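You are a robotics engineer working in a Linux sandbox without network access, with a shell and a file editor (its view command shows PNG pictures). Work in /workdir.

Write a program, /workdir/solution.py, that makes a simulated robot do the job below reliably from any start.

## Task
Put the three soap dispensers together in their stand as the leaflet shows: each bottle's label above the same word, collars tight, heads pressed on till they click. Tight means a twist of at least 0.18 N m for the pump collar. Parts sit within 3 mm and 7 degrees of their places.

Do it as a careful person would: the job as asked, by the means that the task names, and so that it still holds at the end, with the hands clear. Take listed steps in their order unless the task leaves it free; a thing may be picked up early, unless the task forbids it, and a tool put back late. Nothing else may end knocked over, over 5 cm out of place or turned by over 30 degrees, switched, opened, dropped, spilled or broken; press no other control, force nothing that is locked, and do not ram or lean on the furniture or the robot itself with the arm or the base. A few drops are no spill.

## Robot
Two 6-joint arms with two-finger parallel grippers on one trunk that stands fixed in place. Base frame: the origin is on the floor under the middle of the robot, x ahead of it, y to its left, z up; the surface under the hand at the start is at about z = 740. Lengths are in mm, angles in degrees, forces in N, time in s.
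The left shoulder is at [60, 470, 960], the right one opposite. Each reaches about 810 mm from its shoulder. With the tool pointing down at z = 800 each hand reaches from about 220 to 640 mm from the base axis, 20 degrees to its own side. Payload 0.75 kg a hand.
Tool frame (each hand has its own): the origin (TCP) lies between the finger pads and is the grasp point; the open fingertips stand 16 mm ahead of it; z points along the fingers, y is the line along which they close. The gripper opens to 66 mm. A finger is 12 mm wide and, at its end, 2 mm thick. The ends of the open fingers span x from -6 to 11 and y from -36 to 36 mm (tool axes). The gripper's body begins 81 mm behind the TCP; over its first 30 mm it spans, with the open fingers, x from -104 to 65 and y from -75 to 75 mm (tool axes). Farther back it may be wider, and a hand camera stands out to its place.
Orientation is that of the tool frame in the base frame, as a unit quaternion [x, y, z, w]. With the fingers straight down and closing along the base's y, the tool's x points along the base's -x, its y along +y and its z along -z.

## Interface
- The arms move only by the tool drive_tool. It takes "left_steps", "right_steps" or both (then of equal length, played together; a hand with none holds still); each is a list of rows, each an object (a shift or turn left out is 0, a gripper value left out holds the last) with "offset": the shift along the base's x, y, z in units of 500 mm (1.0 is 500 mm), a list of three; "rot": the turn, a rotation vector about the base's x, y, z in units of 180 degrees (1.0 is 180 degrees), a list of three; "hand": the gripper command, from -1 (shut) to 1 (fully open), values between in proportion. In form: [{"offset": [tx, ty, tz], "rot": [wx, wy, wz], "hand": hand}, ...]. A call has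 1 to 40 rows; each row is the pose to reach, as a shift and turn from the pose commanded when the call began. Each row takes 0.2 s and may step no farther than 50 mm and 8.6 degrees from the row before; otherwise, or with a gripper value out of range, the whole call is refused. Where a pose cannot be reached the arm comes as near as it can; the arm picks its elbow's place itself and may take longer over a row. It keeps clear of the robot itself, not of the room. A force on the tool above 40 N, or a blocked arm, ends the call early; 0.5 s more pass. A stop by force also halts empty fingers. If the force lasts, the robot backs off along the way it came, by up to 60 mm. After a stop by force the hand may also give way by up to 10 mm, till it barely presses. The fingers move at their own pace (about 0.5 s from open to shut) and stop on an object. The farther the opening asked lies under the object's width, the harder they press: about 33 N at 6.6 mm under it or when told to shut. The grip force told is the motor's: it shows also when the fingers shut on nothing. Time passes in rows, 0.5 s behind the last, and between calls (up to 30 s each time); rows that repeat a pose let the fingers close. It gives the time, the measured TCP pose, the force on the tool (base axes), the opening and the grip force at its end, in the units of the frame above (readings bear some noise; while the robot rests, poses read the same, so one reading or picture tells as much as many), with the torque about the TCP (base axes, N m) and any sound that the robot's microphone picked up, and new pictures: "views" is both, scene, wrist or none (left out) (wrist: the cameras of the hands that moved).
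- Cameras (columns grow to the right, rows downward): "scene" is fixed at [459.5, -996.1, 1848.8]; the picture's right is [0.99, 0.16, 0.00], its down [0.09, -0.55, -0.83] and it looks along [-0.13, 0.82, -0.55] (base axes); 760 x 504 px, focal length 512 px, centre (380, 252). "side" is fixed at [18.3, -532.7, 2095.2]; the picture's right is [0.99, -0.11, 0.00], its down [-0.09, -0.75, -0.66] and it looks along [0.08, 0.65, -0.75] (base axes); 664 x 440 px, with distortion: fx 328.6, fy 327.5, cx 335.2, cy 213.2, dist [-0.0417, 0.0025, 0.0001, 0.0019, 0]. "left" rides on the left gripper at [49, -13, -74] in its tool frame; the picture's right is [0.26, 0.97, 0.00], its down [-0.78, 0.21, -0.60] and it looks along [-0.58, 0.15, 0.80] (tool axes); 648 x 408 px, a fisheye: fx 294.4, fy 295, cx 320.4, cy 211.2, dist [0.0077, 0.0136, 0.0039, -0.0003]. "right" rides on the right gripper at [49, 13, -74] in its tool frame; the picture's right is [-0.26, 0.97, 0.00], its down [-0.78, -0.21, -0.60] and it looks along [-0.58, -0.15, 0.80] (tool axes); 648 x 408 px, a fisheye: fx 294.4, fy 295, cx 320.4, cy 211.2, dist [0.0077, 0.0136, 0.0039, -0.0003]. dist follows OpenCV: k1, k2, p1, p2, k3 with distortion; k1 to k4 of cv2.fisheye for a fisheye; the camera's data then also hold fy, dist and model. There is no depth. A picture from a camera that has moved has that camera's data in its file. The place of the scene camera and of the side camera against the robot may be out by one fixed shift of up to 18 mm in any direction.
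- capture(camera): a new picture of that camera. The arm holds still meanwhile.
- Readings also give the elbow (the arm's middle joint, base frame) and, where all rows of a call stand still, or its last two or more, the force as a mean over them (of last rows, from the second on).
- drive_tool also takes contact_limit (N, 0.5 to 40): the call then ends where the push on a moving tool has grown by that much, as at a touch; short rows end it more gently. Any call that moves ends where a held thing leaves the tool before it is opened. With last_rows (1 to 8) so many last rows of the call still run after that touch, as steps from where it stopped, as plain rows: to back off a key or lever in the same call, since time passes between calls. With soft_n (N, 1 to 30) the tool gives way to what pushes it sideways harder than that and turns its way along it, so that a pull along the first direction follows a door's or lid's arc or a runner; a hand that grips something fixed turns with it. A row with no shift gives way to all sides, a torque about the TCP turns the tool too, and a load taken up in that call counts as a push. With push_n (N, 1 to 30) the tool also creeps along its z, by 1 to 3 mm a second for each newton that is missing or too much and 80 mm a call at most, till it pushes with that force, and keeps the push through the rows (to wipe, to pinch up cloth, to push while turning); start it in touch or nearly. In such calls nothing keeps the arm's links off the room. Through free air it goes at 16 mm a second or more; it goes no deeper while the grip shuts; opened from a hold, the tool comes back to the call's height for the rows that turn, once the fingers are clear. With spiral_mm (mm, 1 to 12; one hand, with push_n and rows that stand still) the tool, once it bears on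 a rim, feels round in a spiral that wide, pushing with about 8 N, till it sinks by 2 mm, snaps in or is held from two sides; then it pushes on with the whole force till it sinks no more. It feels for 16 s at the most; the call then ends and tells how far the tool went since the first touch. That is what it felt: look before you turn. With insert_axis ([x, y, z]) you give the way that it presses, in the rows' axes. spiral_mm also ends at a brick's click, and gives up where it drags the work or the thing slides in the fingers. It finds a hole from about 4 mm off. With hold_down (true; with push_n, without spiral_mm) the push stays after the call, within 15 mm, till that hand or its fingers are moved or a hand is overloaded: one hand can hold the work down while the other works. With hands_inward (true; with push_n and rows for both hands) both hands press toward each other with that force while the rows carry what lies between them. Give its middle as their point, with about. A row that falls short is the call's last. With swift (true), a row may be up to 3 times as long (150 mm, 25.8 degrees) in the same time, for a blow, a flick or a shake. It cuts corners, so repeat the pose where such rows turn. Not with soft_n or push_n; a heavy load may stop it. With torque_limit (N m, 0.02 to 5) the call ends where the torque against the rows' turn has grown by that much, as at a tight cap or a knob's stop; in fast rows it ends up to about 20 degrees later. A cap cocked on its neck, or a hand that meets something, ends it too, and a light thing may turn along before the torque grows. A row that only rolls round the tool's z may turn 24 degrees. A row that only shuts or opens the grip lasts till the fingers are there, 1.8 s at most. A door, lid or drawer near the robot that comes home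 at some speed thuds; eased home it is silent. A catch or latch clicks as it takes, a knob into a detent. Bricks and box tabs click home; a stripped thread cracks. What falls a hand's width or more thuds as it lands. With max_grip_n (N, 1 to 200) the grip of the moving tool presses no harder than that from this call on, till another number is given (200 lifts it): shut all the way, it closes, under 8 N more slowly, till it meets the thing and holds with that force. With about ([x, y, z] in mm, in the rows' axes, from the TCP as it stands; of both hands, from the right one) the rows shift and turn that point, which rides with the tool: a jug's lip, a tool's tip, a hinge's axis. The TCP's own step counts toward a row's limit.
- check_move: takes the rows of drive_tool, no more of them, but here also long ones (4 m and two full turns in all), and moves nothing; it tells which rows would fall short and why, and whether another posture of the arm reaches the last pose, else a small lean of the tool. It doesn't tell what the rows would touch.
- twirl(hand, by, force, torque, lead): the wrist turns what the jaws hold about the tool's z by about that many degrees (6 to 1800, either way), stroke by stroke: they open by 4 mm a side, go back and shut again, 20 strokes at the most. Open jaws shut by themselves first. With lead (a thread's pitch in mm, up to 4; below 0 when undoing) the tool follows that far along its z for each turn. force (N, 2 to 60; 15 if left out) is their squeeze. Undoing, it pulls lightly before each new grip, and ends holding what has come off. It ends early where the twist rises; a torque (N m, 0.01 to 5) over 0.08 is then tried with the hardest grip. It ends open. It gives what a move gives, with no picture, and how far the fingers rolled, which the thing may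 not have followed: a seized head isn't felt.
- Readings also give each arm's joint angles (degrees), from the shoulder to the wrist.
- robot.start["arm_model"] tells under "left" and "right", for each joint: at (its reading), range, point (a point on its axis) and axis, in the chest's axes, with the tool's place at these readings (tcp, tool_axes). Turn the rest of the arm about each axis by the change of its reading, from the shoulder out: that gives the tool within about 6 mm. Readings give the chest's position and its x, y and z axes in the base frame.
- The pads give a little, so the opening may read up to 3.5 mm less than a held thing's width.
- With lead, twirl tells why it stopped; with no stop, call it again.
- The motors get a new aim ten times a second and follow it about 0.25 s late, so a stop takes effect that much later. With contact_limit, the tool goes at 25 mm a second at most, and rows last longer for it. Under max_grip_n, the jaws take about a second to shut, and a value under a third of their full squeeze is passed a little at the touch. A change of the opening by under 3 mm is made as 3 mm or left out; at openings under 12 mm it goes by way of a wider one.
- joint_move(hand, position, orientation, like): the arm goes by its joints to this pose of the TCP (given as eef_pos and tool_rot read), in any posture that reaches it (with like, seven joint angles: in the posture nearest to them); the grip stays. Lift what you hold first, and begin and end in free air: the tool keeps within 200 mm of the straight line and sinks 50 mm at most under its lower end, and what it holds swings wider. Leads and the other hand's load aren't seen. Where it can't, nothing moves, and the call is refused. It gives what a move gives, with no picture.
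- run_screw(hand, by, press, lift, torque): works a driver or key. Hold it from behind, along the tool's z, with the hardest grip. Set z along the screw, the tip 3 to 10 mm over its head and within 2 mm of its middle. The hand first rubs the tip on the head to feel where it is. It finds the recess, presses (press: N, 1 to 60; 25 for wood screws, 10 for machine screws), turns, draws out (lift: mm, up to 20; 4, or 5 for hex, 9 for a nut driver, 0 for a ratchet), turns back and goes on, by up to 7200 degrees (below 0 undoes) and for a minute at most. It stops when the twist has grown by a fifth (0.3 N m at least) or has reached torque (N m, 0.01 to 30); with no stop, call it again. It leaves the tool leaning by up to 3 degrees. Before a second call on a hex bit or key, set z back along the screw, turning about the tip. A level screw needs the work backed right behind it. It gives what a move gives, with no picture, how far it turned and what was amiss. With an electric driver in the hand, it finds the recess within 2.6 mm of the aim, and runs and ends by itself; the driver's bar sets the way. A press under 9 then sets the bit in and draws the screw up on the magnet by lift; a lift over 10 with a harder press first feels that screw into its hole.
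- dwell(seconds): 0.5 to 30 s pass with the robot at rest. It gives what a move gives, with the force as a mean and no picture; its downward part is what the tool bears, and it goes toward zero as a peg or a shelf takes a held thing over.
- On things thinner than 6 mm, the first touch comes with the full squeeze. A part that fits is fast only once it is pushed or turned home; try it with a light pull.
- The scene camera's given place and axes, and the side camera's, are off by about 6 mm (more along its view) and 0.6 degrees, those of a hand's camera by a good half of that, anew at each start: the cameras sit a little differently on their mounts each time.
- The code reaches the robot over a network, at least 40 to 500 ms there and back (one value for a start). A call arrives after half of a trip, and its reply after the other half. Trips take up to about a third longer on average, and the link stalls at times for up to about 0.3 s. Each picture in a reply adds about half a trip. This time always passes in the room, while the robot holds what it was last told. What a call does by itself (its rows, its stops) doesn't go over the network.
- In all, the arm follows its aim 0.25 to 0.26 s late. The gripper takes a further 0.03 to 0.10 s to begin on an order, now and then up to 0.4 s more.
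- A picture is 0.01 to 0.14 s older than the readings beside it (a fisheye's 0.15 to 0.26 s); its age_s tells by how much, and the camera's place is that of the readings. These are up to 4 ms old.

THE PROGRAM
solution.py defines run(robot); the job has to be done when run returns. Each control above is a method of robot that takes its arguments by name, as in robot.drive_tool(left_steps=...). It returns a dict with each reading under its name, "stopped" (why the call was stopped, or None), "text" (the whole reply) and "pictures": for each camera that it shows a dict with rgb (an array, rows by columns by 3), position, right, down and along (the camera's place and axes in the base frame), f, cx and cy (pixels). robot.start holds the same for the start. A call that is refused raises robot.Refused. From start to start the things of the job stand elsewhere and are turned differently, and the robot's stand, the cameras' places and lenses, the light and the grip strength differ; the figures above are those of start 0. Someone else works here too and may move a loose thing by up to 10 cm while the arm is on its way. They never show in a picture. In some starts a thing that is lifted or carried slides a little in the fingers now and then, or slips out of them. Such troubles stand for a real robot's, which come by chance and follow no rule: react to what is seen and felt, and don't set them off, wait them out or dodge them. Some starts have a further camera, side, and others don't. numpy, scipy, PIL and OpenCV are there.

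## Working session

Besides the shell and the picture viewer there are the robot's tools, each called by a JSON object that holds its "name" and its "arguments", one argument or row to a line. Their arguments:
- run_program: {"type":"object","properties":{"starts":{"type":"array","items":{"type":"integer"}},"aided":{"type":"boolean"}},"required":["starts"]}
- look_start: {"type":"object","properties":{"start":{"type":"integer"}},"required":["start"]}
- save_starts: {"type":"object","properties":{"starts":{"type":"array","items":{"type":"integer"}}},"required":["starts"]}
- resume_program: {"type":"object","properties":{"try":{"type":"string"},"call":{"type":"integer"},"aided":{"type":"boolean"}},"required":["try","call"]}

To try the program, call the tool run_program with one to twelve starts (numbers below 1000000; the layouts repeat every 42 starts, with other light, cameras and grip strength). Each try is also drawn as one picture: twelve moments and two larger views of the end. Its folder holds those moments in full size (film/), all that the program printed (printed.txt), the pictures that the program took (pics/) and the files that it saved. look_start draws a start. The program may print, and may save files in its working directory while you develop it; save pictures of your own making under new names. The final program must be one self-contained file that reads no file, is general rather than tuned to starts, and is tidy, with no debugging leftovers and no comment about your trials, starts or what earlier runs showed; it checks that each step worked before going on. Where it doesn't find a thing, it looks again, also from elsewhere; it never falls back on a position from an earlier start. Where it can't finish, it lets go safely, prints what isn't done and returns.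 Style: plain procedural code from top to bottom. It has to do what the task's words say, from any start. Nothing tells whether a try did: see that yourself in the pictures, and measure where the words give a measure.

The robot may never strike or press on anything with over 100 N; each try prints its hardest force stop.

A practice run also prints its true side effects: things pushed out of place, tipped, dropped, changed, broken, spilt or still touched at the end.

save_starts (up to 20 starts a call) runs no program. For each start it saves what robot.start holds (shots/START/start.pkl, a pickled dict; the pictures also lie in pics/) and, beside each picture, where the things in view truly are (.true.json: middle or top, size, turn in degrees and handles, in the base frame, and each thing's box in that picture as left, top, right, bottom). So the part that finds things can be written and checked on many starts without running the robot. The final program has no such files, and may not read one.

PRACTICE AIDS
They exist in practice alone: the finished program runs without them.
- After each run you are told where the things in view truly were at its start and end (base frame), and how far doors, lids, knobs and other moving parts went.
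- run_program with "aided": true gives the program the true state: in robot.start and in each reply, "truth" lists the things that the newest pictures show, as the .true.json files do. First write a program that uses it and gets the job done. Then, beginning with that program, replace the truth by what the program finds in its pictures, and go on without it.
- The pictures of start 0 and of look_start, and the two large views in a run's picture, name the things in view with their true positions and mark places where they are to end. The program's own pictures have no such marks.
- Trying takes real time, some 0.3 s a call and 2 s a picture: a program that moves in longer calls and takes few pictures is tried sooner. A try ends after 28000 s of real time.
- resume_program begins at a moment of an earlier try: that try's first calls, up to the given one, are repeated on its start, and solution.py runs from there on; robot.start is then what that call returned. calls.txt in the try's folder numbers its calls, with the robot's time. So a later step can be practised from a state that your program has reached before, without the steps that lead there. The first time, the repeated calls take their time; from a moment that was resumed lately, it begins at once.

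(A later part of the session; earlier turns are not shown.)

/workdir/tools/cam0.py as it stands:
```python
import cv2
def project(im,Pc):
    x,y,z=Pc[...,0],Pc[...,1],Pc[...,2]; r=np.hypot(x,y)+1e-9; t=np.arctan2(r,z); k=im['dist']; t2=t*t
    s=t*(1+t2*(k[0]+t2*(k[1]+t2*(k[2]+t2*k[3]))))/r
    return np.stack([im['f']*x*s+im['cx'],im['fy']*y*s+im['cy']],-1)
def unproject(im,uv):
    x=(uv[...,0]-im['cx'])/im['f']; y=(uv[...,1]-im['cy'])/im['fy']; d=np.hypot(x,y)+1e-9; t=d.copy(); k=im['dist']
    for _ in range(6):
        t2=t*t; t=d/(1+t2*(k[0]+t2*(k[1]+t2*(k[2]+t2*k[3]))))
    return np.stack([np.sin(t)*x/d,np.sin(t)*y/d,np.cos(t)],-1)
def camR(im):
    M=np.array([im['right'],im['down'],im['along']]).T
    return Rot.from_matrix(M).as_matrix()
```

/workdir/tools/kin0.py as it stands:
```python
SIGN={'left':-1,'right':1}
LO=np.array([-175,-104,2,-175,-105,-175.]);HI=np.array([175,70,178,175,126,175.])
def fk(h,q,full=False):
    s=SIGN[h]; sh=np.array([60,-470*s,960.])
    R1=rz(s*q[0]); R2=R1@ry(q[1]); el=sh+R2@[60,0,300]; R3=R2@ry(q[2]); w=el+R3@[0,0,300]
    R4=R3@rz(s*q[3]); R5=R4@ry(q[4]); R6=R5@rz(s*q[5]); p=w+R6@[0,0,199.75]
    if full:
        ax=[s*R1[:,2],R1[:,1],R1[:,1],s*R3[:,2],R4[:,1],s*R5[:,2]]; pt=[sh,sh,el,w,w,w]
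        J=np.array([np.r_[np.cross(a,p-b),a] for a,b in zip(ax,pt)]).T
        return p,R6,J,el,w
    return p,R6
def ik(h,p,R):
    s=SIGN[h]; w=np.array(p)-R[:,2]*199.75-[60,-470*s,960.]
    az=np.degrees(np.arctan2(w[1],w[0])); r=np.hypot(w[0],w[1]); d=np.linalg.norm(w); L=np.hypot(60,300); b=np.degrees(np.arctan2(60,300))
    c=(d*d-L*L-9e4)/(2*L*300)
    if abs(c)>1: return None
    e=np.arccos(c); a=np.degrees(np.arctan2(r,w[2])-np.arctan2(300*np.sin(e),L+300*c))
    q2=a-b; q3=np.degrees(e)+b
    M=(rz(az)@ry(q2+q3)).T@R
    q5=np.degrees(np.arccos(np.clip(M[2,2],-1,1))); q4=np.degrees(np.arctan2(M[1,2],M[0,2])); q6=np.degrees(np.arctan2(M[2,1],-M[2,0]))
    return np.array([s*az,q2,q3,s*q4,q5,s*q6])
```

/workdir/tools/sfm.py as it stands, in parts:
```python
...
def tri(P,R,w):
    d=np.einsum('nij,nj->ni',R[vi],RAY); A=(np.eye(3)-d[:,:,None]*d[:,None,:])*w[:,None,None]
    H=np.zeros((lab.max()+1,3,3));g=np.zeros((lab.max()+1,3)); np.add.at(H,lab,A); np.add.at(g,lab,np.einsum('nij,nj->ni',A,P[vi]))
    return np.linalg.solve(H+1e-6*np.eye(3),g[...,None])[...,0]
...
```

```bash
cd /workdir; cat > tools/fitk.py <<'E'
import sys,json
exec(open('/workdir/tools/base0.py').read()); exec(open('/workdir/tools/kin0.py').read()); exec(open('/workdir/tools/cam0.py').read())
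np.set_printoptions(precision=2)
from scipy.optimize import least_squares
log=pickle.load(open(sys.argv[1]+'/log.pkl','rb'))
V=[(h,C,o,im) for h,C,o,im in log if im is not None]
s=pickle.load(open(sys.argv[1]+'/sfm.pkl','rb')); P,R,n_in=s['P'],s['R'],s['n_in']
D=[]
for i,(h,C,o,im) in enumerate(V):
    p=np.array(o[h+'_eef_pos']);Rt=Rot.from_quat(o[h+'_tool_rot']).as_matrix()
    q=ik(h,p,Rt); _,_,J,el,w=fk(h,q,True)
    Rc=camR(im); pc=im['position']
    Jc=J.copy(); Jc[:3]+=np.cross(J[3:].T,pc-p).T
    # gravity torque features
    sh=np.array([60,-470*SIGN[h],960.]); pts=[sh,sh,el,w,w,w]; g=np.array([0,0,-1.])
    ms=[((sh+el)/2,0.9,1),((el+w)/2,0.75,2),(w+Rt[:,2]*70,0.95,5)]
    tau=np.array([sum(m*9.81*J[3:,j]@np.cross(c-pts[j],g)/1000 for c,m,k in ms if k>=j) for j in range(6)])
    cq=ik(h,*C)-q
    D.append(dict(h=h,q=q,Jc=Jc,Rc=Rc,pc=pc,Rt=Rt,tau=tau,cq=cq,e=np.r_[P[i]-pc,Rot.from_matrix(R[i]@Rc.T).as_rotvec()],n=n_in[i],loc=(Rt.T@(pc-p),Rt.T@Rc)))
for h in SIGN: print(h,'cam local std',np.std([d['loc'][0] for d in D if d['h']==h],0))
def sk(v): return np.array([[0,-v[2],v[1]],[v[2],0,-v[0]],[-v[1],v[0],0]])
def feats(d,use):
    F={}
    c=d['pc']-[450,100,900]
    for k in range(3):
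        F['gt%d'%k]=np.eye(6)[k]; e=np.eye(3)[k]*np.pi/180; F['gr%d'%k]=np.r_[np.cross(e,c),e]
    F['gs']=np.r_[c/100,0,0,0]
    h=d['h'][0]; Jd=d['Jc']*np.pi/180
    for j in range(6):
        if 'off' in use: F[h+'off%d'%j]=Jd[:,j]
        if 'sag' in use and j in(1,2,3,4): F[h+'sag%d'%j]=Jd[:,j]*d['tau'][j]
        if 'sgn' in use and j in(3,): F[h+'sgn%d'%j]=Jd[:,j]*np.tanh(d['tau'][j]/0.05)
        if 'cq' in use: F[h+'cq%d'%j]=Jd[:,j]*d['cq'][j]
        if 'gain' in use: F[h+'gain%d'%j]=Jd[:,j]*(d['q'][j]-[25,15,95,0,65,0][j])/100
    if 'mount' in use:
        for k in range(3):
            F[h+'mt%d'%k]=np.r_[d['Rt'][:,k],0,0,0]; F[h+'mr%d'%k]=np.r_[0,0,0,d['Rt'][:,k]*np.pi/180]
    return F
for use in (['off'],['off','mount'],['off','mount','sag'],['off','mount','sag','sgn'],['off','mount','sag','cq'],['off','mount','sag','gain'],['off','mount','sag','gain','cq','sgn']):
    FF=[feats(d,use) for d in D]; keys=list(dict.fromkeys(k for f in FF for k in f))
    w=np.r_[1,1,1,[180/np.pi*5]*3]
    sel=[i for i,d in enumerate(D) if d['n']>140]
    A=np.vstack([np.array([FF[i].get(k,np.zeros(6)) for k in keys]).T*w[:,None] for i in sel]); b=np.concatenate([D[i]['e']*w for i in sel])
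    x=np.linalg.solve(A.T@A+0.01*np.eye(len(keys)),A.T@b); r=(b-A@x).reshape(-1,6)/[1,1,1,5,5,5]
    print(use,'rms',r.std(0))
    if 'sag' in use and (len(use)==3 or len(use)>5): print(' '.join('%s=%.2f'%(k,v) for k,v in zip(keys,x)))
print(r)
E
python3 tools/fitk.py runs/007_start0
```

```text
left cam local std [0.58 0.36 0.34]
right cam local std [0.34 0.79 0.36]
['off'] rms [1.43 1.24 0.76 0.2  0.12 0.12]
['off', 'mount'] rms [0.37 0.48 0.78 0.06 0.1  0.07]
['off', 'mount', 'sag'] rms [0.37 0.48 0.77 0.07 0.1  0.06]
gt0=-1.08 gr0=-0.62 gt1=-12.90 gr1=0.15 gt2=-0.01 gr2=0.17 gs=0.89 loff0=-0.56 loff1=0.32 lsag1=0.01 loff2=0.28 lsag2=0.00 loff3=-2.05 lsag3=0.56 loff4=0.75 lsag4=0.09 loff5=0.37 lmt0=-0.13 lmr0=0.01 lmt1=1.36 lmr1=0.08 lmt2=-2.00 lmr2=1.02 roff0=0.34 roff1=0.88 rsag1=-0.02 roff2=-0.82 rsag2=0.13 roff3=2.09 rsag3=0.28 roff4=-3.25 rsag4=0.15 roff5=3.51 rmt0=1.04 rmr0=0.22 rmt1=4.11 rmr1=-0.45 rmt2=-1.41 rmr2=0.18
['off', 'mount', 'sag', 'sgn'] rms [0.37 0.48 0.77 0.07 0.1  0.06]
['off', 'mount', 'sag', 'cq'] rms [0.39 0.42 0.72 0.06 0.08 0.06]
['off', 'mount', 'sag', 'gain'] rms [0.39 0.38 0.7  0.06 0.1  0.05]
['off', 'mount', 'sag', 'gain', 'cq', 'sgn'] rms [0.39 0.38 0.62 0.07 0.08 0.05]
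gt0=-0.71 gr0=-0.55 gt1=-12.07 gr1=0.19 gt2=-0.75 gr2=0.21 gs=0.81 loff0=-0.50 lcq0=-0.07 lgain0=0.20 loff1=0.43 lsag1=-0.02 lcq1=0.02 lgain1=0.57 loff2=0.11 lsag2=0.04 lcq2=0.02 lgain2=0.35 loff3=-2.06 lsag3=-0.68 lsgn3=0.00 lcq3=-0.01 lgain3=-0.63 loff4=0.80 lsag4=0.46 lcq4=0.09 lgain4=0.33 loff5=0.28 lcq5=-0.07 lgain5=0.06 lmt0=-0.37 lmr0=0.06 lmt1=0.82 lmr1=0.07 lmt2=-1.95 lmr2=0.87 roff0=0.32 rcq0=-0.17 rgain0=0.13 roff1=-1.05 rsag1=0.22 rcq1=0.01 rgain1=-2.71 roff2=-0.06 rsag2=-0.02 rcq2=-0.11 rgain2=-0.54 roff3=1.99 rsag3=1.56 rsgn3=-0.16 rcq3=-0.25 rgain3=0.60 roff4=-3.37 rsag4=-0.77 rcq4=-0.21 rgain4=-0.69 roff5=3.66 rcq5=-0.17 rgain5=0.05 rmt0=1.47 rmr0=0.45 rmt1=3.90 rmr1=-0.23 rmt2=-1.67 rmr2=0.05
[[-0.24 -0.11 -0.1   0.03 -0.   -0.03]
 [ 0.07  0.02  1.35 -0.22  0.17  0.08]
 [ 0.2  -0.01 -0.48 -0.   -0.04  0.  ]
 [ 0.32  0.04  0.2  -0.01  0.04 -0.01]
 [ 0.04 -0.09  0.15  0.01 -0.   -0.02]
 [ 0.29  0.12  0.23 -0.02  0.07 -0.03]
 [-0.13 -0.18  0.86  0.02  0.01  0.02]
 [ 0.4  -0.43 -0.1   0.03  0.02  0.05]
 [-0.21 -0.04 -0.3   0.01 -0.06  0.1 ]
 [-0.13  0.75  0.49 -0.05  0.15 -0.11]
 [ 0.05 -0.14  0.09 -0.   -0.01 -0.  ]
 [ 0.23 -0.08 -0.28 -0.05 -0.02 -0.03]
 [-0.85 -0.08 -0.3  -0.02 -0.09  0.02]
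 [ 0.07 -0.08 -0.07  0.02 -0.04 -0.01]
 [-0.15  0.11  0.2   0.04  0.04 -0.02]
 [-0.18  0.15  0.24 -0.02  0.01 -0.03]
 [-0.19 -0.18 -0.37 -0.03 -0.04  0.05]
 [ 0.31 -0.02 -0.88  0.05  0.01 -0.02]
 [-0.12  0.06  0.33  0.04  0.04  0.02]
 [-0.11  0.2   0.13 -0.04 -0.01 -0.06]
 [ 0.05  0.03  0.03 -0.1  -0.05  0.02]
 [ 0.03  0.15  0.58  0.   -0.01 -0.  ]
 [ 0.04 -0.62 -0.57  0.01 -0.14  0.1 ]
 [ 0.43  0.21  0.04  0.03  0.04 -0.04]
 [-0.1   0.38 -0.34 -0.01  0.05 -0.02]
 [ 0.44 -1.07 -0.04  0.13 -0.02  0.01]
 [ 0.51  0.17  0.69 -0.11  0.03 -0.05]
 [-0.18 -0.45  0.19 -0.06 -0.01 -0.  ]
 [-0.38 -0.38 -1.58  0.06 -0.12  0.09]
 [ 1.25  0.39  0.68  0.06 -0.05 -0.05]
 [-0.43 -0.68 -0.13  0.12 -0.05  0.04]
 [-0.05 -0.12  0.   -0.02 -0.02 -0.02]
 [ 0.14  0.22  0.08  0.01 -0.08  0.11]
 [-0.07 -0.12 -0.94  0.15 -0.07 -0.01]
 [-0.08  0.48  0.14  0.02 -0.01  0.03]
 [-0.67  0.52  0.12  0.02 -0.12  0.05]
 [-0.44  0.4  -0.8  -0.04 -0.07 -0.12]
 [-0.47 -0.21 -0.54  0.02  0.05  0.  ]
 [ 0.39 -0.02  0.49  0.08  0.13 -0.  ]
 [-1.06  0.17 -2.31 -0.02 -0.31 -0.05]
 [-0.42  0.87  0.35 -0.06  0.12 -0.06]
 [ 0.57 -0.39  0.87 -0.13  0.12 -0.05]
 [ 0.26 -0.85  0.81 -0.07  0.13 -0.03]
 [ 0.48  0.21  0.37 -0.01  0.05 -0.03]
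 [ 0.15  0.14  0.04  0.08 -0.03 -0.06]
 [ 0.27  0.71 -0.03  0.02 -0.11 -0.01]
 [-0.36 -0.27  0.43 -0.05  0.05  0.07]]
```

```bash
cd /workdir; mkdir -p src; cat > src/a_kin.py <<'E'
import numpy as np
import cv2
from scipy import ndimage
from scipy.spatial.transform import Rotation

cv2.setNumThreads(1)

# ---------------------------------------------------------------- arm geometry

HANDS = ('left', 'right')
SIDE = {'left': -1, 'right': 1}
OTHER = {'left': 'right', 'right': 'left'}
UP = np.array([0., 0., 1.])
DOWN = np.diag([-1., 1., -1.])
JOINT_LOW = np.array([-120, -95, 24, -165, 14, -168.])
JOINT_HIGH = np.array([120, 67, 165, 165, 121, 168.])
WRIST_TO_TCP = 199.75
S = {}


def unit(v):
    v = np.asarray(v, float)
    return v / (np.linalg.norm(v, axis=-1, keepdims=True) + 1e-12)


def norm(v):
    return np.linalg.norm(v, axis=-1)


def wrap(angle):
    return (angle + 180) % 360 - 180


def rot_z(angle):
    c, s = np.cos(np.radians(angle)), np.sin(np.radians(angle))
    return np.array([[c, -s, 0], [s, c, 0], [0, 0, 1]])


def rot_y(angle):
    c, s = np.cos(np.radians(angle)), np.sin(np.radians(angle))
    return np.array([[c, 0, s], [0, 1, 0], [-s, 0, c]])


def rot(vector):
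    return cv2.Rodrigues(np.radians(np.asarray(vector, float)))[0]


def rotvec(R):
    return Rotation.from_matrix(R).as_rotvec(degrees=True)


def heading(v):
    return np.degrees(np.arctan2(v[1], v[0]))


def tool_frame(yaw, tilt=0.):
    """Fingers down; the camera looks toward yaw and the fingers lean that way by tilt."""
    return rot_z(yaw) @ rot_y(-tilt) @ DOWN


def shoulder(hand):
    return np.array([60., -470. * SIDE[hand], 960.])


def links(hand, q):
    """Elbow, wrist, TCP and the frames that carry the six joint axes."""
    s = SIDE[hand]
    R1 = rot_z(s * q[0])
    elbow = shoulder(hand) + R1 @ rot_y(q[1]) @ [60., 0., 300.]
    R3 = R1 @ rot_y(q[1] + q[2])
    wrist = elbow + 300 * R3[:, 2]
    R4 = R3 @ rot_z(s * q[3])
    R6 = R4 @ rot_y(q[4]) @ rot_z(s * q[5])
    axes = np.array([s * UP, R1[:, 1], R1[:, 1], s * R3[:, 2], R4[:, 1], s * R6[:, 2]])
    return elbow, wrist, wrist + WRIST_TO_TCP * R6[:, 2], R6, axes


def forward(hand, q):
    return links(hand, q)[2:4]


def jacobian(hand, q, point):
    """Shift of a point on the tool (mm) and turn of the tool (degrees) per degree of each joint."""
    elbow, wrist, _, _, axes = links(hand, q)
    pivots = np.array([shoulder(hand), shoulder(hand), elbow, wrist, wrist, wrist])
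    return np.vstack([np.cross(axes, point - pivots).T * np.pi / 180, axes.T])


def inverse(hand, p, R):
    s = SIDE[hand]
    w = p - WRIST_TO_TCP * R[:, 2] - shoulder(hand)
    upper, crank = np.hypot(60, 300), np.degrees(np.arctan2(60, 300))
    c = (w @ w - upper ** 2 - 300 ** 2) / (600 * upper)
    if abs(c) > 1:
        return None
    bend = np.arccos(c)
    lean = np.degrees(np.arctan2(np.hypot(w[0], w[1]), w[2]) - np.arctan2(300 * np.sin(bend), upper + 300 * c))
    M = (rot_z(heading(w)) @ rot_y(lean + np.degrees(bend))).T @ R
    return np.array([s * heading(w), lean - crank, np.degrees(bend) + crank, s * heading(M[:, 2]),
                     np.degrees(np.arccos(np.clip(M[2, 2], -1, 1))), s * heading([-M[2, 0], M[2, 1]])])

E
cat > tools/cal1.py <<'E'
import sys,pickle,json,time
exec(open('/workdir/src/a_kin.py').read()); exec(open('/workdir/tools/cam0.py').read().replace('Rot.','Rotation.'))
np.set_printoptions(precision=2,suppress=True,linewidth=200)
log=pickle.load(open(sys.argv[1]+'/log.pkl','rb'))
V=[(h,C,o,im) for h,C,o,im in log if im is not None]
mount={}
for h in HANDS:
    L=[];Rs=[]
    for hh,C,o,im in V:
        if hh==h:
            Rt=Rotation.from_quat(o[h+'_tool_rot']).as_matrix(); L.append(Rt.T@(im['position']-o[h+'_eef_pos'])); Rs.append(Rt.T@camR(im))
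    mount[h]=(np.median(L,0),Rotation.from_matrix(Rs).mean().as_matrix()); print(h,mount[h][0],mount[h][1].T.round(4).tolist())
mask={}
for h in HANDS:
    g=np.array([im['rgb'].max(2) for hh,C,o,im in V if hh==h]); m=(np.percentile(g,70,axis=0)<105).astype(np.uint8)
    mask[h]=255*(1-cv2.dilate(m,np.ones((13,13),np.uint8)))
sift=cv2.SIFT_create(contrastThreshold=0.015,enable_precise_upscale=True)
W=[]
for h,C,o,im in V:
    k,d=sift.detectAndCompute(cv2.cvtColor(im['rgb'],cv2.COLOR_RGB2GRAY),mask[h])
    R=camR(im)@mount[h][1].T; p=im['position']-R@mount[h][0]
    W.append(dict(h=h,q=inverse(h,p,R),ray=unproject(im,np.array([a.pt for a in k])),d=np.sqrt(d/d.sum(1,keepdims=True)),im=im))
M={}
for i in range(len(W)):
  for j in range(i):
    s=W[i]['d']@W[j]['d'].T; b=s.argmax(1); a=np.arange(len(b)); s1=s[a,b]; back=s.argmax(0)[b]==a; s[a,b]=0
    ok=back&(1-s1<0.55*(1-s.max(1)))
    if ok.sum()>=10: M[i,j]=(W[i]['ray'][ok],W[j]['ray'][b[ok]])
for w in W: del w['d']
pickle.dump((W,M,mount,[v[2].get('truth') for v in V]),open(sys.argv[1]+'/match.pkl','wb'))
E
for s in 0 2; do (OMP_NUM_THREADS=1 OPENBLAS_NUM_THREADS=1 python3 tools/cal1.py runs/007_start$s) & done; wait; time python3 tools/cal1.py runs/007_start3
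cat > tools/cal2.py <<'E'
import sys,pickle,json,time
exec(open('/workdir/src/a_kin.py').read()); exec(open('/workdir/tools/cam0.py').read().replace('Rot.','Rotation.'))
np.set_printoptions(precision=2,suppress=True,linewidth=200)
W,M,mount,T=pickle.load(open(sys.argv[1]+'/match.pkl','rb'))
def cam(w,x):
    h=w['h']; y=x[12*HANDS.index(h):][:12]; p,R=forward(h,w['q']+y[:6]); c=p+R@(mount[h][0]+y[6:9])
    J=np.zeros((6,24)); k=12*HANDS.index(h); J[:,k:k+6]=jacobian(h,w['q']+y[:6],c); J[:3,k+6:k+9]=R; J[3:,k+9:k+12]=R
    return c,R@rot(y[9:])@mount[h][1],J
def calib(idx):
    pr=[(i,j) for i,j in M if i in idx and j in idx]
    I=np.concatenate([[idx.index(i)]*len(M[i,j][0]) for i,j in pr]); K=np.concatenate([[idx.index(j)]*len(M[i,j][0]) for i,j in pr])
    A=np.vstack([M[k][0] for k in pr]);B=np.vstack([M[k][1] for k in pr])
    x=np.zeros(24); prior=1/np.tile([.6,.6,.6,2.5,2.5,2.5,2.5,2.5,2.5,.4,.4,.4],2)**2
    for c in [20,15,10,6,4,3,2,1.5,1,1,.7,.7,.7]:
        P,R,J=map(np.array,zip(*[cam(W[i],x) for i in idx]))
        a=np.einsum('nij,nj->ni',R[I],A);b=np.einsum('nij,nj->ni',R[K],B);t=P[K]-P[I]
        n=np.cross(a,b); sc=294/np.sqrt((np.cross(t,a)**2).sum(1)+(np.cross(t,b)**2).sum(1)+400)
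        r=(n*t).sum(1)*sc
        ga=np.cross(a,np.cross(b,t))*np.pi/180; gb=np.cross(b,np.cross(t,a))*np.pi/180
        G=(np.einsum('nk,nkm->nm',np.hstack([-n,ga]),J[I])+np.einsum('nk,nkm->nm',np.hstack([n,gb]),J[K]))*sc[:,None]
        w=1/(1+(r/c)**2)**2/4
        H=G.T@(G*w[:,None])+np.diag(prior); x=x-np.linalg.solve(H,G.T@(w*r)+prior*x)
    return x,np.median(abs(r)),len(r),np.sqrt(np.diag(np.linalg.inv(H)))
x0,m,n,sd=calib(list(range(len(W)))); print(x0,m,n,'\n',sd)
L=[i for i,w in enumerate(W) if w['h']=='left'];Rr=[i for i,w in enumerate(W) if w['h']=='right']
for k in range(3):
    x,m,n,sd=calib(L[k::3]+Rr[k::3]); print(x-x0,m,n)
# triangulate seals
tr={tuple(t['centre']) for tt in T if tt for t in tt if t['name']=='neck seal'}
for c in tr:
  for h in HANDS:
    c=np.array(c);X=c+[0,0,4.5]; H=np.zeros((3,3));g=np.zeros(3);n=0
    for w in W:
        if w['h']!=h: continue
        P,R,_=cam(w,x0); pc=R.T@(X-P); uv=project(w['im'],pc)
        if not(30<uv[0]<618 and 20<uv[1]<388) or (P[2]-X[2])/norm(P-X)<0.8: continue
        rad=int(294*20/norm(pc)); u,v=uv.round().astype(int); im=w['im']['rgb'][max(v-rad,0):v+rad,max(u-rad,0):u+rad].astype(float)
        m=ndimage.binary_fill_holes((im[...,0]>2.2*im[...,1])&(im[...,0]>60)&(im[...,1]<1.5*im[...,2]))
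        if m.sum()<0.7*np.pi*(294*12/norm(pc))**2*0.8: continue
        cy,cx=ndimage.center_of_mass(m); d=R@unproject(w['im'],np.array([cx+max(u-rad,0),cy+max(v-rad,0)])); A=np.eye(3)-np.outer(d,d);H+=A;g+=A@P;n+=1
    if n>2: print(h,c,n,np.linalg.solve(H,g)-c)
pickle.dump(x0,open(sys.argv[1]+'/x.pkl','wb'))
E
for s in 0 2 3; do time python3 tools/cal2.py runs/007_start$s; done
```

```text
left [ 48.8  -13.5  -74.09] [[0.2561, 0.9666, 0.0006], [-0.7752, 0.2057, -0.5973], [-0.5775, 0.1526, 0.802]]
right [ 48.09  12.79 -73.72] [[-0.2565, 0.9665, 0.0003], [-0.7753, -0.2056, -0.5972], [-0.5772, -0.1534, 0.8021]]
left [ 48.96 -13.   -74.17] [[0.2553, 0.9669, 0.0002], [-0.776, 0.205, -0.5965], [-0.5768, 0.1521, 0.8026]]
right [ 48.18  12.34 -73.93] [[-0.2566, 0.9665, -0.0003], [-0.7755, -0.2061, -0.5968], [-0.5769, -0.1529, 0.8024]]
left [ 48.47 -13.51 -74.08] [[0.2569, 0.9665, -0.0001], [-0.7757, 0.2061, -0.5964], [-0.5764, 0.1533, 0.8027]]
right [ 47.94  12.95 -73.85] [[-0.2552, 0.9669, -0.0004], [-0.7758, -0.205, -0.5968], [-0.5771, -0.152, 0.8024]]
[-0.43  0.37  0.21 -2.    0.86 -0.66 -0.48  0.47 -2.11  0.09  0.07  0.01  0.35  0.46 -0.07  2.15 -3.3   3.71  1.66  4.49 -1.28  0.36 -0.43  0.01] 0.4135634637158936 77872 
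 [0.02 0.03 0.05 0.01 0.04 0.39 0.17 0.37 0.24 0.02 0.02 0.39 0.02 0.03 0.04 0.01 0.03 0.39 0.17 0.37 0.25 0.02 0.02 0.39]
[ 0.11 -0.17  0.19 -0.01 -0.14  0.    0.4   0.04  1.09  0.02 -0.06 -0.    0.04  0.01 -0.09 -0.04  0.17 -0.02 -1.13 -1.29 -0.52 -0.12  0.13  0.02] 0.39996409461887045 7943
[ 0.08  0.05  0.09 -0.1  -0.25  0.03 -0.04  0.23  0.58 -0.01  0.06 -0.01 -0.11 -0.05  0.18  0.08 -0.21 -0.22  0.12 -1.02  1.18 -0.08 -0.01  0.02] 0.5428161583850303 6193
[-0.04 -0.01 -0.11  0.01  0.14  0.03  1.07  0.11  0.39 -0.05 -0.13 -0.01  0.01  0.05 -0.1   0.02  0.02 -0.2  -0.33 -0.4  -0.88 -0.08  0.03  0.  ] 0.34382125651166573 9867
left [401. 439. 756.] 9 [-4.36  6.58  0.45]
left [350. 453. 756.] 5 [-4.83  6.21  0.75]
left [416. 357. 756.] 8 [-3.79  6.71  0.81]
[-0.7  -0.34  0.28  0.46  1.04 -2.12  6.42 -1.57 -2.86 -0.15  0.13  0.05  1.13  0.04 -0.34 -1.52 -0.76 -0.33  0.19  0.8  -2.62 -0.07 -0.19 -0.02] 0.5919686454764395 78946 
 [0.02 0.03 0.05 0.01 0.04 0.39 0.17 0.41 0.23 0.02 0.02 0.39 0.02 0.03 0.04 0.01 0.03 0.39 0.16 0.37 0.29 0.02 0.02 0.39]
[-0.03  0.28 -0.24 -0.04  0.1  -0.06 -0.46  1.07 -0.41  0.06  0.04 -0.02 -0.23 -0.11  0.13 -0.02 -0.1  -0.23  0.34  1.07  2.42 -0.01 -0.01 -0.03] 0.651441957628268 8230
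[ 0.    0.04 -0.05 -0.07 -0.01  0.07 -0.23 -0.17  1.32 -0.05 -0.01  0.   -0.03  0.01  0.13 -0.11 -0.19  0.11  0.24  0.    1.03  0.05 -0.06  0.  ] 0.5404101134647246 6688
[-0.11 -0.2   0.09  0.09  0.06 -0.06  0.39 -0.    1.14 -0.06 -0.   -0.    0.11  0.02 -0.17  0.    0.07  0.02 -0.76  0.21  0.86  0.02  0.18 -0.01] 0.41267414643349726 9603
left [621. 358. 756.] 3 [-1.96  4.49  3.05]
left [379. 211. 756.] 7 [-2.16  2.91  5.17]
left [498. 576. 756.] 6 [-6.65  3.1   7.15]
[ 1.06  0.95 -0.59 -1.82 -1.72  1.58 -0.49  1.1  -5.23 -0.03 -0.27 -0.06 -0.84  0.62 -0.37  0.73  1.41  0.35 -2.45  0.88 -1.81  0.03 -0.14 -0.02] 0.7057785418296978 84812 
 [0.03 0.04 0.06 0.01 0.06 0.39 0.19 0.38 0.27 0.02 0.02 0.39 0.02 0.03 0.04 0.01 0.03 0.39 0.17 0.34 0.28 0.02 0.02 0.39]
[-0.01  0.02  0.01  0.01 -0.14 -0.    1.38 -0.4   2.36 -0.03 -0.08  0.   -0.03 -0.26  0.47 -0.01 -0.34 -0.02  0.43  0.26  1.18  0.1  -0.02 -0.  ] 0.6853941167735348 7998
[-0.13 -0.11  0.43 -0.   -0.25 -0.08  0.2   0.58  2.57  0.16  0.08 -0.01  0.12  0.39 -0.32 -0.04  0.12  0.1   0.41  0.27  1.41  0.11 -0.02 -0.  ] 0.7856718813612709 7273
[-0.01 -0.31  0.61 -0.09 -0.06  0.18  1.05 -1.24  2.78 -0.12 -0.4   0.02  0.36  0.1  -0.02  0.17 -0.07 -0.16 -0.82 -0.02  0.86 -0.1   0.07 -0.01] 0.4988120710177793 11013
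left [330. 212. 756.] 5 [ 3.   -2.99  1.64]
left [419. 172. 756.] 7 [ 2.97 -2.63  0.08]
left [535. 378. 756.] 5 [ 4.73 -3.28  2.26]
real	0m20.522s
user	0m27.681s
sys	0m1.146s

real	0m3.908s
user	0m4.941s
sys	0m1.134s

real	0m4.224s
user	0m4.775s
sys	0m1.555s

real	0m4.017s
user	0m4.905s
sys	0m1.342s
```

```bash
cd /workdir; cat > tools/cal3.py <<'E'
import sys,pickle,json,time
exec(open('/workdir/src/a_kin.py').read()); exec(open('/workdir/tools/cam0.py').read().replace('Rot.','Rotation.'))
np.set_printoptions(precision=2,suppress=True,linewidth=200)
W,M,mount,T=pickle.load(open(sys.argv[1]+'/match.pkl','rb'))
x0=pickle.load(open(sys.argv[1]+'/x.pkl','rb'))
names=['off%d'%j for j in range(6)]+['mt%d'%j for j in range(3)]+['mr%d'%j for j in range(3)]+['sag1','sag2','sag3','sag4','L1','L2','bx','by','bz','brx','bry','f','cx','cy','k1','asp','g0','g1','g2','g3','g4','g5']
N=len(names)
sig=np.array([.6,.6,.6,2.5,2.5,2.5,2.5,2.5,2.5,.4,.4,.4]+[.5]*4+[3,3,3,3,3,.5,.5,3,3,3,1,1]+[1]*6)
for w in W:
    h=w['h'];el,wr,p,R,ax=links(h,w['q']);sh=shoulder(h);pts=[sh,sh,el,wr,wr,wr]
    ms=[((sh+el)/2,0.9,1),((el+wr)/2,0.75,2),(wr+R[:,2]*70,0.95,5)]
    w['tau']=np.array([sum(m*9.81*ax[j]@np.cross(c-pts[j],-UP)/1000 for c,m,k in ms if k>=j) for j in range(6)])
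def cam(w,x):
    h=w['h'];k=N*HANDS.index(h); y=x[k:k+N]; dq=(w['q']-[25,15,95,0,65,0])/100
    q=w['q']+y[:6]+np.r_[0,y[12:16]*w['tau'][1:5],0]+dq*y[28:34]
    el,wr,p,R,ax=links(h,q); u1=unit(el-shoulder(h));u2=unit(wr-el)
    c=p+R@(mount[h][0]+y[6:9])+u1*y[16]+u2*y[17]
    J=np.zeros((6,2*N)); Jq=jacobian(h,q,c); J[:,k:k+6]=Jq; J[:3,k+6:k+9]=R; J[3:,k+9:k+12]=R; J[:,k+12:k+16]=Jq[:,1:5]*w['tau'][1:5]
    J[:3,k+16]=u1;J[:3,k+17]=u2;J[:3,k+18:k+21]=np.eye(3); J[:,k+28:k+34]=Jq*dq
    for a in range(2): e=np.eye(3)[a]; J[:,k+21+a]=np.r_[np.cross(e,c-shoulder(h))*np.pi/180,e]
    B=rot([y[21],y[22],0])
    return shoulder(h)+B@(c-shoulder(h))+y[18:21],B@R@rot(y[9:12])@mount[h][1],J
im0=W[0]['im']
def rays(uv,hi,x):
    out=np.zeros((len(uv),3))
    for k in range(2):
        y=x[k*N:][:N]; im=dict(f=im0['f']+y[23],fy=im0['fy']+y[23]+y[27],cx=im0['cx']+y[24],cy=im0['cy']+y[25],dist=im0['dist']+[y[26]/100,0,0,0])
        out[hi==k]=unproject(im,uv[hi==k])
    return out
idx=list(range(2,len(W)))
pr=[(i,j) for i,j in M if i in idx and j in idx]
I=np.concatenate([[idx.index(i)]*len(M[i,j][0]) for i,j in pr])[::2]; K=np.concatenate([[idx.index(j)]*len(M[i,j][0]) for i,j in pr])[::2]
UA=project(im0,np.vstack([M[k][0] for k in pr]))[::2];UB=project(im0,np.vstack([M[k][1] for k in pr]))[::2]
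HI=np.array([HANDS.index(W[i]['h']) for i in idx])
def calib(use):
    x=np.zeros(2*N); x[:12]=x0[:12];x[N:N+12]=x0[12:]
    prior=1/np.tile([s if i<12 or any(n.startswith(u) for u in use) else 1e-5 for i,(n,s) in enumerate(zip(names,sig))],2)**2
    for c in [2,1.5,1,1,1,1,1,1,1,1]:
        P,R,J=map(np.array,zip(*[cam(W[i],x) for i in idx]))
        A=rays(UA,HI[I],x);B=rays(UB,HI[K],x)
        a=np.einsum('nij,nj->ni',R[I],A);b=np.einsum('nij,nj->ni',R[K],B);t=P[K]-P[I]
        n=np.cross(a,b); sc=294/np.sqrt((np.cross(t,a)**2).sum(1)+(np.cross(t,b)**2).sum(1)+400)
        r=(n*t).sum(1)*sc
        ga=np.cross(a,np.cross(b,t))*np.pi/180; gb=np.cross(b,np.cross(t,a))*np.pi/180
        G=(np.einsum('nk,nkm->nm',np.hstack([-n,ga]),J[I])+np.einsum('nk,nkm->nm',np.hstack([n,gb]),J[K]))*sc[:,None]
        for k in range(2):
            for m in range(23,28):
                if prior[m]>1e8: continue
                x2=x.copy();x2[k*N+m]+=.01
                G[:,k*N+m]=((np.cross(np.einsum('nij,nj->ni',R[I],rays(UA,HI[I],x2)),np.einsum('nij,nj->ni',R[K],rays(UB,HI[K],x2)))*t).sum(1)*sc-r)/.01
        w=1/(1+(r/c)**2)/4
        H=G.T@(G*w[:,None])+np.diag(prior); x=x-np.linalg.solve(H,G.T@(w*r)+prior*x)
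    print(use,'cost %.4f med %.3f'%(np.log1p(r**2).mean(),np.median(abs(r))))
    for k in range(2): print('    ',' '.join('%s=%.2f'%(n,v) for n,v,p in zip(names,x[k*N:],prior) if p<1e8))
    tr={tuple(t['centre']) for tt in T if tt for t in tt if t['name']=='neck seal'};out=[]
    for c in tr:
        c=np.array(c);X=c+[0,0,4.5]; H=np.zeros((3,3));g=np.zeros(3);n=0
        for w in W:
            if w['h']!='left': continue
            P,R,_=cam(w,x); pc=R.T@(X-P); uv=project(w['im'],pc)
            if not(30<uv[0]<618 and 20<uv[1]<388) or (P[2]-X[2])/norm(P-X)<0.8: continue
            rad=int(294*22/norm(pc)); u,v=uv.round().astype(int); im=w['im']['rgb'][max(v-rad,0):v+rad,max(u-rad,0):u+rad].astype(float)
            m=ndimage.binary_fill_holes((im[...,0]>2.2*im[...,1])&(im[...,0]>60)&(im[...,1]<1.5*im[...,2]))
            if m.sum()<0.7*np.pi*(294*12/norm(pc))**2*0.8: continue
            cy,cx=ndimage.center_of_mass(m); d=R@rays(np.array([[cx+max(u-rad,0),cy+max(v-rad,0)]]),np.zeros(1),x)[0]; A=np.eye(3)-np.outer(d,d);H+=A;g+=A@P;n+=1
        if n>2: out.append(np.linalg.solve(H,g)-c)
    print('     seals',*out)
for use in ([],['sag'],['f','cx','cy','k1','asp'],['L','b'],['g'],['sag','f','c','k','a','L','b','g']): calib(use)
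E
export OPENBLAS_NUM_THREADS=1; python3 tools/cal3.py runs/007_start0 > /tmp/o0 & python3 tools/cal3.py runs/007_start2 >/tmp/o2; wait; cat /tmp/o0 /tmp/o2
```

```text
[] cost 2.1856 med 0.422
     off0=-0.44 off1=0.32 off2=0.26 off3=-2.00 off4=0.81 off5=-0.65 mt0=-0.37 mt1=0.33 mt2=-1.80 mr0=0.07 mr1=0.06 mr2=0.01
     off0=0.36 off1=0.48 off2=-0.11 off3=2.15 off4=-3.28 off5=3.70 mt0=1.40 mt1=4.33 mt2=-1.63 mr0=0.35 mr1=-0.38 mr2=0.01
     seals [-4.42  6.69  0.08] [-4.86  6.29  0.12] [-3.76  6.8   0.33]
['sag'] cost 2.1840 med 0.419
     off0=-0.42 off1=0.50 off2=0.37 off3=-2.00 off4=0.77 off5=-0.62 mt0=-0.32 mt1=0.17 mt2=-1.28 mr0=0.06 mr1=0.04 mr2=0.01 sag1=-0.01 sag2=-0.05 sag3=0.58 sag4=0.15
     off0=0.32 off1=0.60 off2=0.01 off3=2.15 off4=-3.26 off5=3.70 mt0=1.43 mt1=4.31 mt2=-1.74 mr0=0.34 mr1=-0.39 mr2=0.01 sag1=-0.00 sag2=-0.05 sag3=0.25 sag4=-0.03
     seals [-3.89  6.48 -1.41] [-4.41  6.09 -1.09] [-3.17  6.4  -0.99]
['f', 'cx', 'cy', 'k1', 'asp'] cost 2.1843 med 0.418
     off0=-0.46 off1=0.32 off2=0.30 off3=-2.00 off4=0.77 off5=-0.75 mt0=-0.53 mt1=-0.34 mt2=-1.83 mr0=0.20 mr1=0.02 mr2=0.03 f=0.02 cx=-1.29 cy=0.19 k1=0.07 asp=-0.13
     off0=0.34 off1=0.51 off2=-0.14 off3=2.15 off4=-3.30 off5=3.74 mt0=0.97 mt1=4.18 mt2=-2.02 mr0=0.45 mr1=-0.45 mr2=0.01 f=0.12 cx=-0.53 cy=1.11 k1=0.06 asp=-0.40
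     seals [-4.61  6.73 -0.34] [-5.08  6.27 -0.05] [-3.9   6.87  0.03]
['L', 'b'] cost 2.1816 med 0.419
     off0=-0.24 off1=0.16 off2=0.23 off3=-2.00 off4=0.88 off5=-0.44 mt0=-2.12 mt1=0.92 mt2=-6.67 mr0=0.06 mr1=0.05 mr2=0.23 L1=-11.74 L2=-11.62 bx=0.76 by=-17.33 bz=-1.47 brx=0.39 bry=-0.22
     off0=0.26 off1=0.39 off2=-0.05 off3=2.16 off4=-3.33 off5=3.57 mt0=-0.31 mt1=3.97 mt2=-5.67 mr0=0.36 mr1=-0.41 mr2=0.14 L1=-12.28 L2=-11.54 bx=-0.76 by=17.33 bz=1.47 brx=0.26 bry=0.26
     seals [-14.73  -9.44   7.38] [-13.18 -10.12   7.48] [-15.01  -6.22   7.51]
['g'] cost 2.1830 med 0.420
     off0=-0.30 off1=0.53 off2=0.02 off3=-2.01 off4=0.80 off5=-0.62 mt0=-0.69 mt1=0.41 mt2=-1.29 mr0=0.07 mr1=0.04 mr2=0.01 g0=-0.32 g1=-0.25 g2=-0.07 g3=-0.67 g4=-0.11 g5=-0.11
     off0=0.28 off1=0.35 off2=0.02 off3=2.13 off4=-3.28 off5=3.74 mt0=0.86 mt1=4.31 mt2=-1.32 mr0=0.33 mr1=-0.35 mr2=0.01 g0=-0.05 g1=-0.14 g2=-0.24 g3=-0.45 g4=-0.16 g5=-0.17
     seals [-2.67  5.4  -0.9 ] [-3.02  5.19 -0.96] [-2.24  5.34 -0.56]
['sag', 'f', 'c', 'k', 'a', 'L', 'b', 'g'] cost 2.1748 med 0.401
     off0=-0.19 off1=1.04 off2=0.58 off3=-2.01 off4=0.71 off5=-0.69 mt0=-1.35 mt1=0.18 mt2=-7.10 mr0=0.20 mr1=0.16 mr2=-0.02 sag1=-0.11 sag2=-0.09 sag3=-0.19 sag4=-0.32 L1=-11.24 L2=-12.47 bx=0.98 by=-17.90 bz=-1.58 brx=0.34 bry=-0.16 f=0.86 cx=-0.80 cy=-1.74 k1=-0.03 asp=0.07 g0=-0.55 g1=-0.18 g2=-1.03 g3=-0.85 g4=-0.72 g5=-0.13
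     off0=0.47 off1=1.12 off2=0.92 off3=2.12 off4=-3.62 off5=3.80 mt0=-0.55 mt1=3.51 mt2=-5.49 mr0=0.55 mr1=-0.39 mr2=0.09 sag1=-0.11 sag2=-0.20 sag3=0.31 sag4=0.46 L1=-10.55 L2=-10.61 bx=-0.98 by=17.90 bz=1.58 brx=0.34 bry=0.19 f=0.96 cx=-1.53 cy=0.52 k1=0.03 asp=-0.35 g0=-0.66 g1=-0.04 g2=-1.14 g3=-0.37 g4=-0.37 g5=-0.21
     seals [-13.34 -10.28   6.14] [-11.75 -10.63   6.2 ] [-14.31  -7.33   8.26]
[] cost 2.4026 med 0.610
     off0=-0.73 off1=-0.34 off2=0.32 off3=0.48 off4=0.97 off5=-2.14 mt0=6.49 mt1=-1.92 mt2=-2.79 mr0=-0.19 mr1=0.13 mr2=0.06
     off0=1.13 off1=0.06 off2=-0.39 off3=-1.54 off4=-0.72 off5=-0.29 mt0=0.03 mt1=0.96 mt2=-2.41 mr0=-0.05 mr1=-0.15 mr2=-0.03
     seals [-1.96  4.54  3.02] [-2.04  2.72  4.7 ] [-6.4   3.12  6.66]
['sag'] cost 2.3919 med 0.565
     off0=-0.78 off1=-0.03 off2=0.25 off3=0.48 off4=0.79 off5=-2.06 mt0=6.47 mt1=-2.13 mt2=-0.62 mr0=-0.21 mr1=0.09 mr2=0.06 sag1=-0.01 sag2=0.02 sag3=1.47 sag4=0.28
     off0=1.08 off1=0.04 off2=-0.31 off3=-1.55 off4=-1.02 off5=-0.30 mt0=0.05 mt1=1.23 mt2=1.52 mr0=-0.01 mr1=-0.17 mr2=-0.03 sag1=-0.00 sag2=0.03 sag3=0.79 sag4=0.75
     seals [-1.69  5.37  0.06] [-1.32  2.59  0.8 ] [-6.14  3.29  3.46]
['f', 'cx', 'cy', 'k1', 'asp'] cost 2.3979 med 0.589
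     off0=-0.75 off1=-0.43 off2=0.47 off3=0.48 off4=0.85 off5=-2.29 mt0=5.51 mt1=-2.76 mt2=-1.03 mr0=0.11 mr1=0.33 mr2=0.09 f=-0.57 cx=-1.98 cy=-1.06 k1=-0.02 asp=-0.74
     off0=1.10 off1=0.13 off2=-0.47 off3=-1.53 off4=-0.71 off5=-0.38 mt0=-0.79 mt1=1.30 mt2=-2.72 mr0=-0.09 mr1=-0.18 mr2=-0.04 f=0.39 cx=0.55 cy=0.90 k1=-0.11 asp=-1.11
     seals [-1.84  4.38  1.56] [-2.25  2.62  3.21] [-6.37  2.96  5.41]
['L', 'b'] cost 2.3992 med 0.610
     off0=-0.37 off1=-0.33 off2=0.30 off3=0.49 off4=0.99 off5=-1.75 mt0=4.10 mt1=-0.89 mt2=-8.34 mr0=-0.18 mr1=0.13 mr2=0.46 L1=-13.92 L2=-13.27 bx=1.95 by=-20.15 bz=-0.72 brx=0.21 bry=-0.34
     off0=0.87 off1=-0.29 off2=-0.29 off3=-1.56 off4=-0.74 off5=-0.07 mt0=-1.83 mt1=0.34 mt2=-7.39 mr0=-0.03 mr1=-0.19 mr2=-0.26 L1=-13.15 L2=-13.62 bx=-1.95 by=20.15 bz=0.72 brx=0.07 bry=0.35
     seals [-13.84  -6.98  12.87]
['g'] cost 2.3933 med 0.577
     off0=-0.64 off1=-0.10 off2=0.19 off3=0.48 off4=0.90 off5=-2.05 mt0=5.82 mt1=-2.03 mt2=-1.03 mr0=-0.22 mr1=0.11 mr2=0.06 g0=-0.26 g1=-0.38 g2=-0.22 g3=-1.38 g4=-0.34 g5=-0.19
     off0=1.07 off1=-0.08 off2=-0.10 off3=-1.57 off4=-0.98 off5=-0.26 mt0=-0.28 mt1=1.19 mt2=0.65 mr0=-0.02 mr1=-0.15 mr2=-0.03 g0=-0.10 g1=-0.66 g2=-0.72 g3=-0.61 g4=-0.77 g5=-0.07
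     seals [-1.54  3.6   1.71] [-1.01  1.47  2.54] [-4.9   1.77  4.76]
['sag', 'f', 'c', 'k', 'a', 'L', 'b', 'g'] cost 2.3804 med 0.549
     off0=-0.08 off1=0.82 off2=-0.40 off3=0.47 off4=0.60 off5=-2.14 mt0=3.82 mt1=-2.11 mt2=-6.70 mr0=0.02 mr1=0.30 mr2=0.09 sag1=-0.12 sag2=0.25 sag3=0.19 sag4=-0.23 L1=-14.31 L2=-12.87 bx=1.77 by=-20.45 bz=-0.97 brx=-0.02 bry=-0.37 f=1.56 cx=-1.51 cy=-1.59 k1=-0.03 asp=-0.05 g0=-0.92 g1=0.31 g2=-0.88 g3=-1.45 g4=-0.82 g5=-0.34
     off0=1.05 off1=0.77 off2=1.29 off3=-1.63 off4=-1.50 off5=-0.01 mt0=-1.71 mt1=0.74 mt2=-3.90 mr0=0.09 mr1=-0.27 mr2=-0.20 sag1=-0.10 sag2=-0.31 sag3=0.17 sag4=1.03 L1=-11.51 L2=-15.04 bx=-1.77 by=20.45 bz=0.97 brx=0.43 bry=0.34 f=1.44 cx=-0.48 cy=0.42 k1=-0.06 asp=0.01 g0=-0.64 g1=-0.99 g2=-1.85 g3=-0.90 g4=-0.97 g5=-0.13
     seals [-12.87  -8.98  10.33]
```

```bash
cd /workdir; cat > tools/tips.py <<'E'
import sys,pickle
exec(open('/workdir/src/a_kin.py').read()); exec(open('/workdir/tools/cam0.py').read().replace('Rot.','Rotation.'))
np.set_printoptions(precision=2,suppress=True,linewidth=200)
rows=[]
for h in HANDS:
  row=[]
  for s in (0,2,3):
    W,M,mount,T=pickle.load(open(f'runs/007_start{s}/match.pkl','rb')); x=pickle.load(open(f'runs/007_start{s}/x.pkl','rb'))[12*HANDS.index(h):][:12]
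    g=np.percentile(np.array([w['im']['rgb'] for w in W if w['h']==h]),70,axis=0).astype(np.uint8)
    K=3; g=cv2.resize(g[110:260,190:450],None,fx=K,fy=K,interpolation=cv2.INTER_CUBIC)
    for c,(pp,RR) in (((255,0,0),mount[h]),((0,255,0),(mount[h][0]+x[6:9],rot(x[9:])@mount[h][1]))):
        for y in (-33,33):
            for xx in (-6,0,6):
                uv=project(W[0]['im'],RR.T@(np.array([xx,y,16])-pp)); cv2.circle(g,tuple(((uv-[190,110]+.5)*K).astype(int)),3,c,-1)
    row.append(g)
  rows.append(np.vstack(row))
cv2.imwrite('view/a.png',np.hstack(rows)[...,::-1])
E
python3 tools/tips.py
```

```text
(no output)
```

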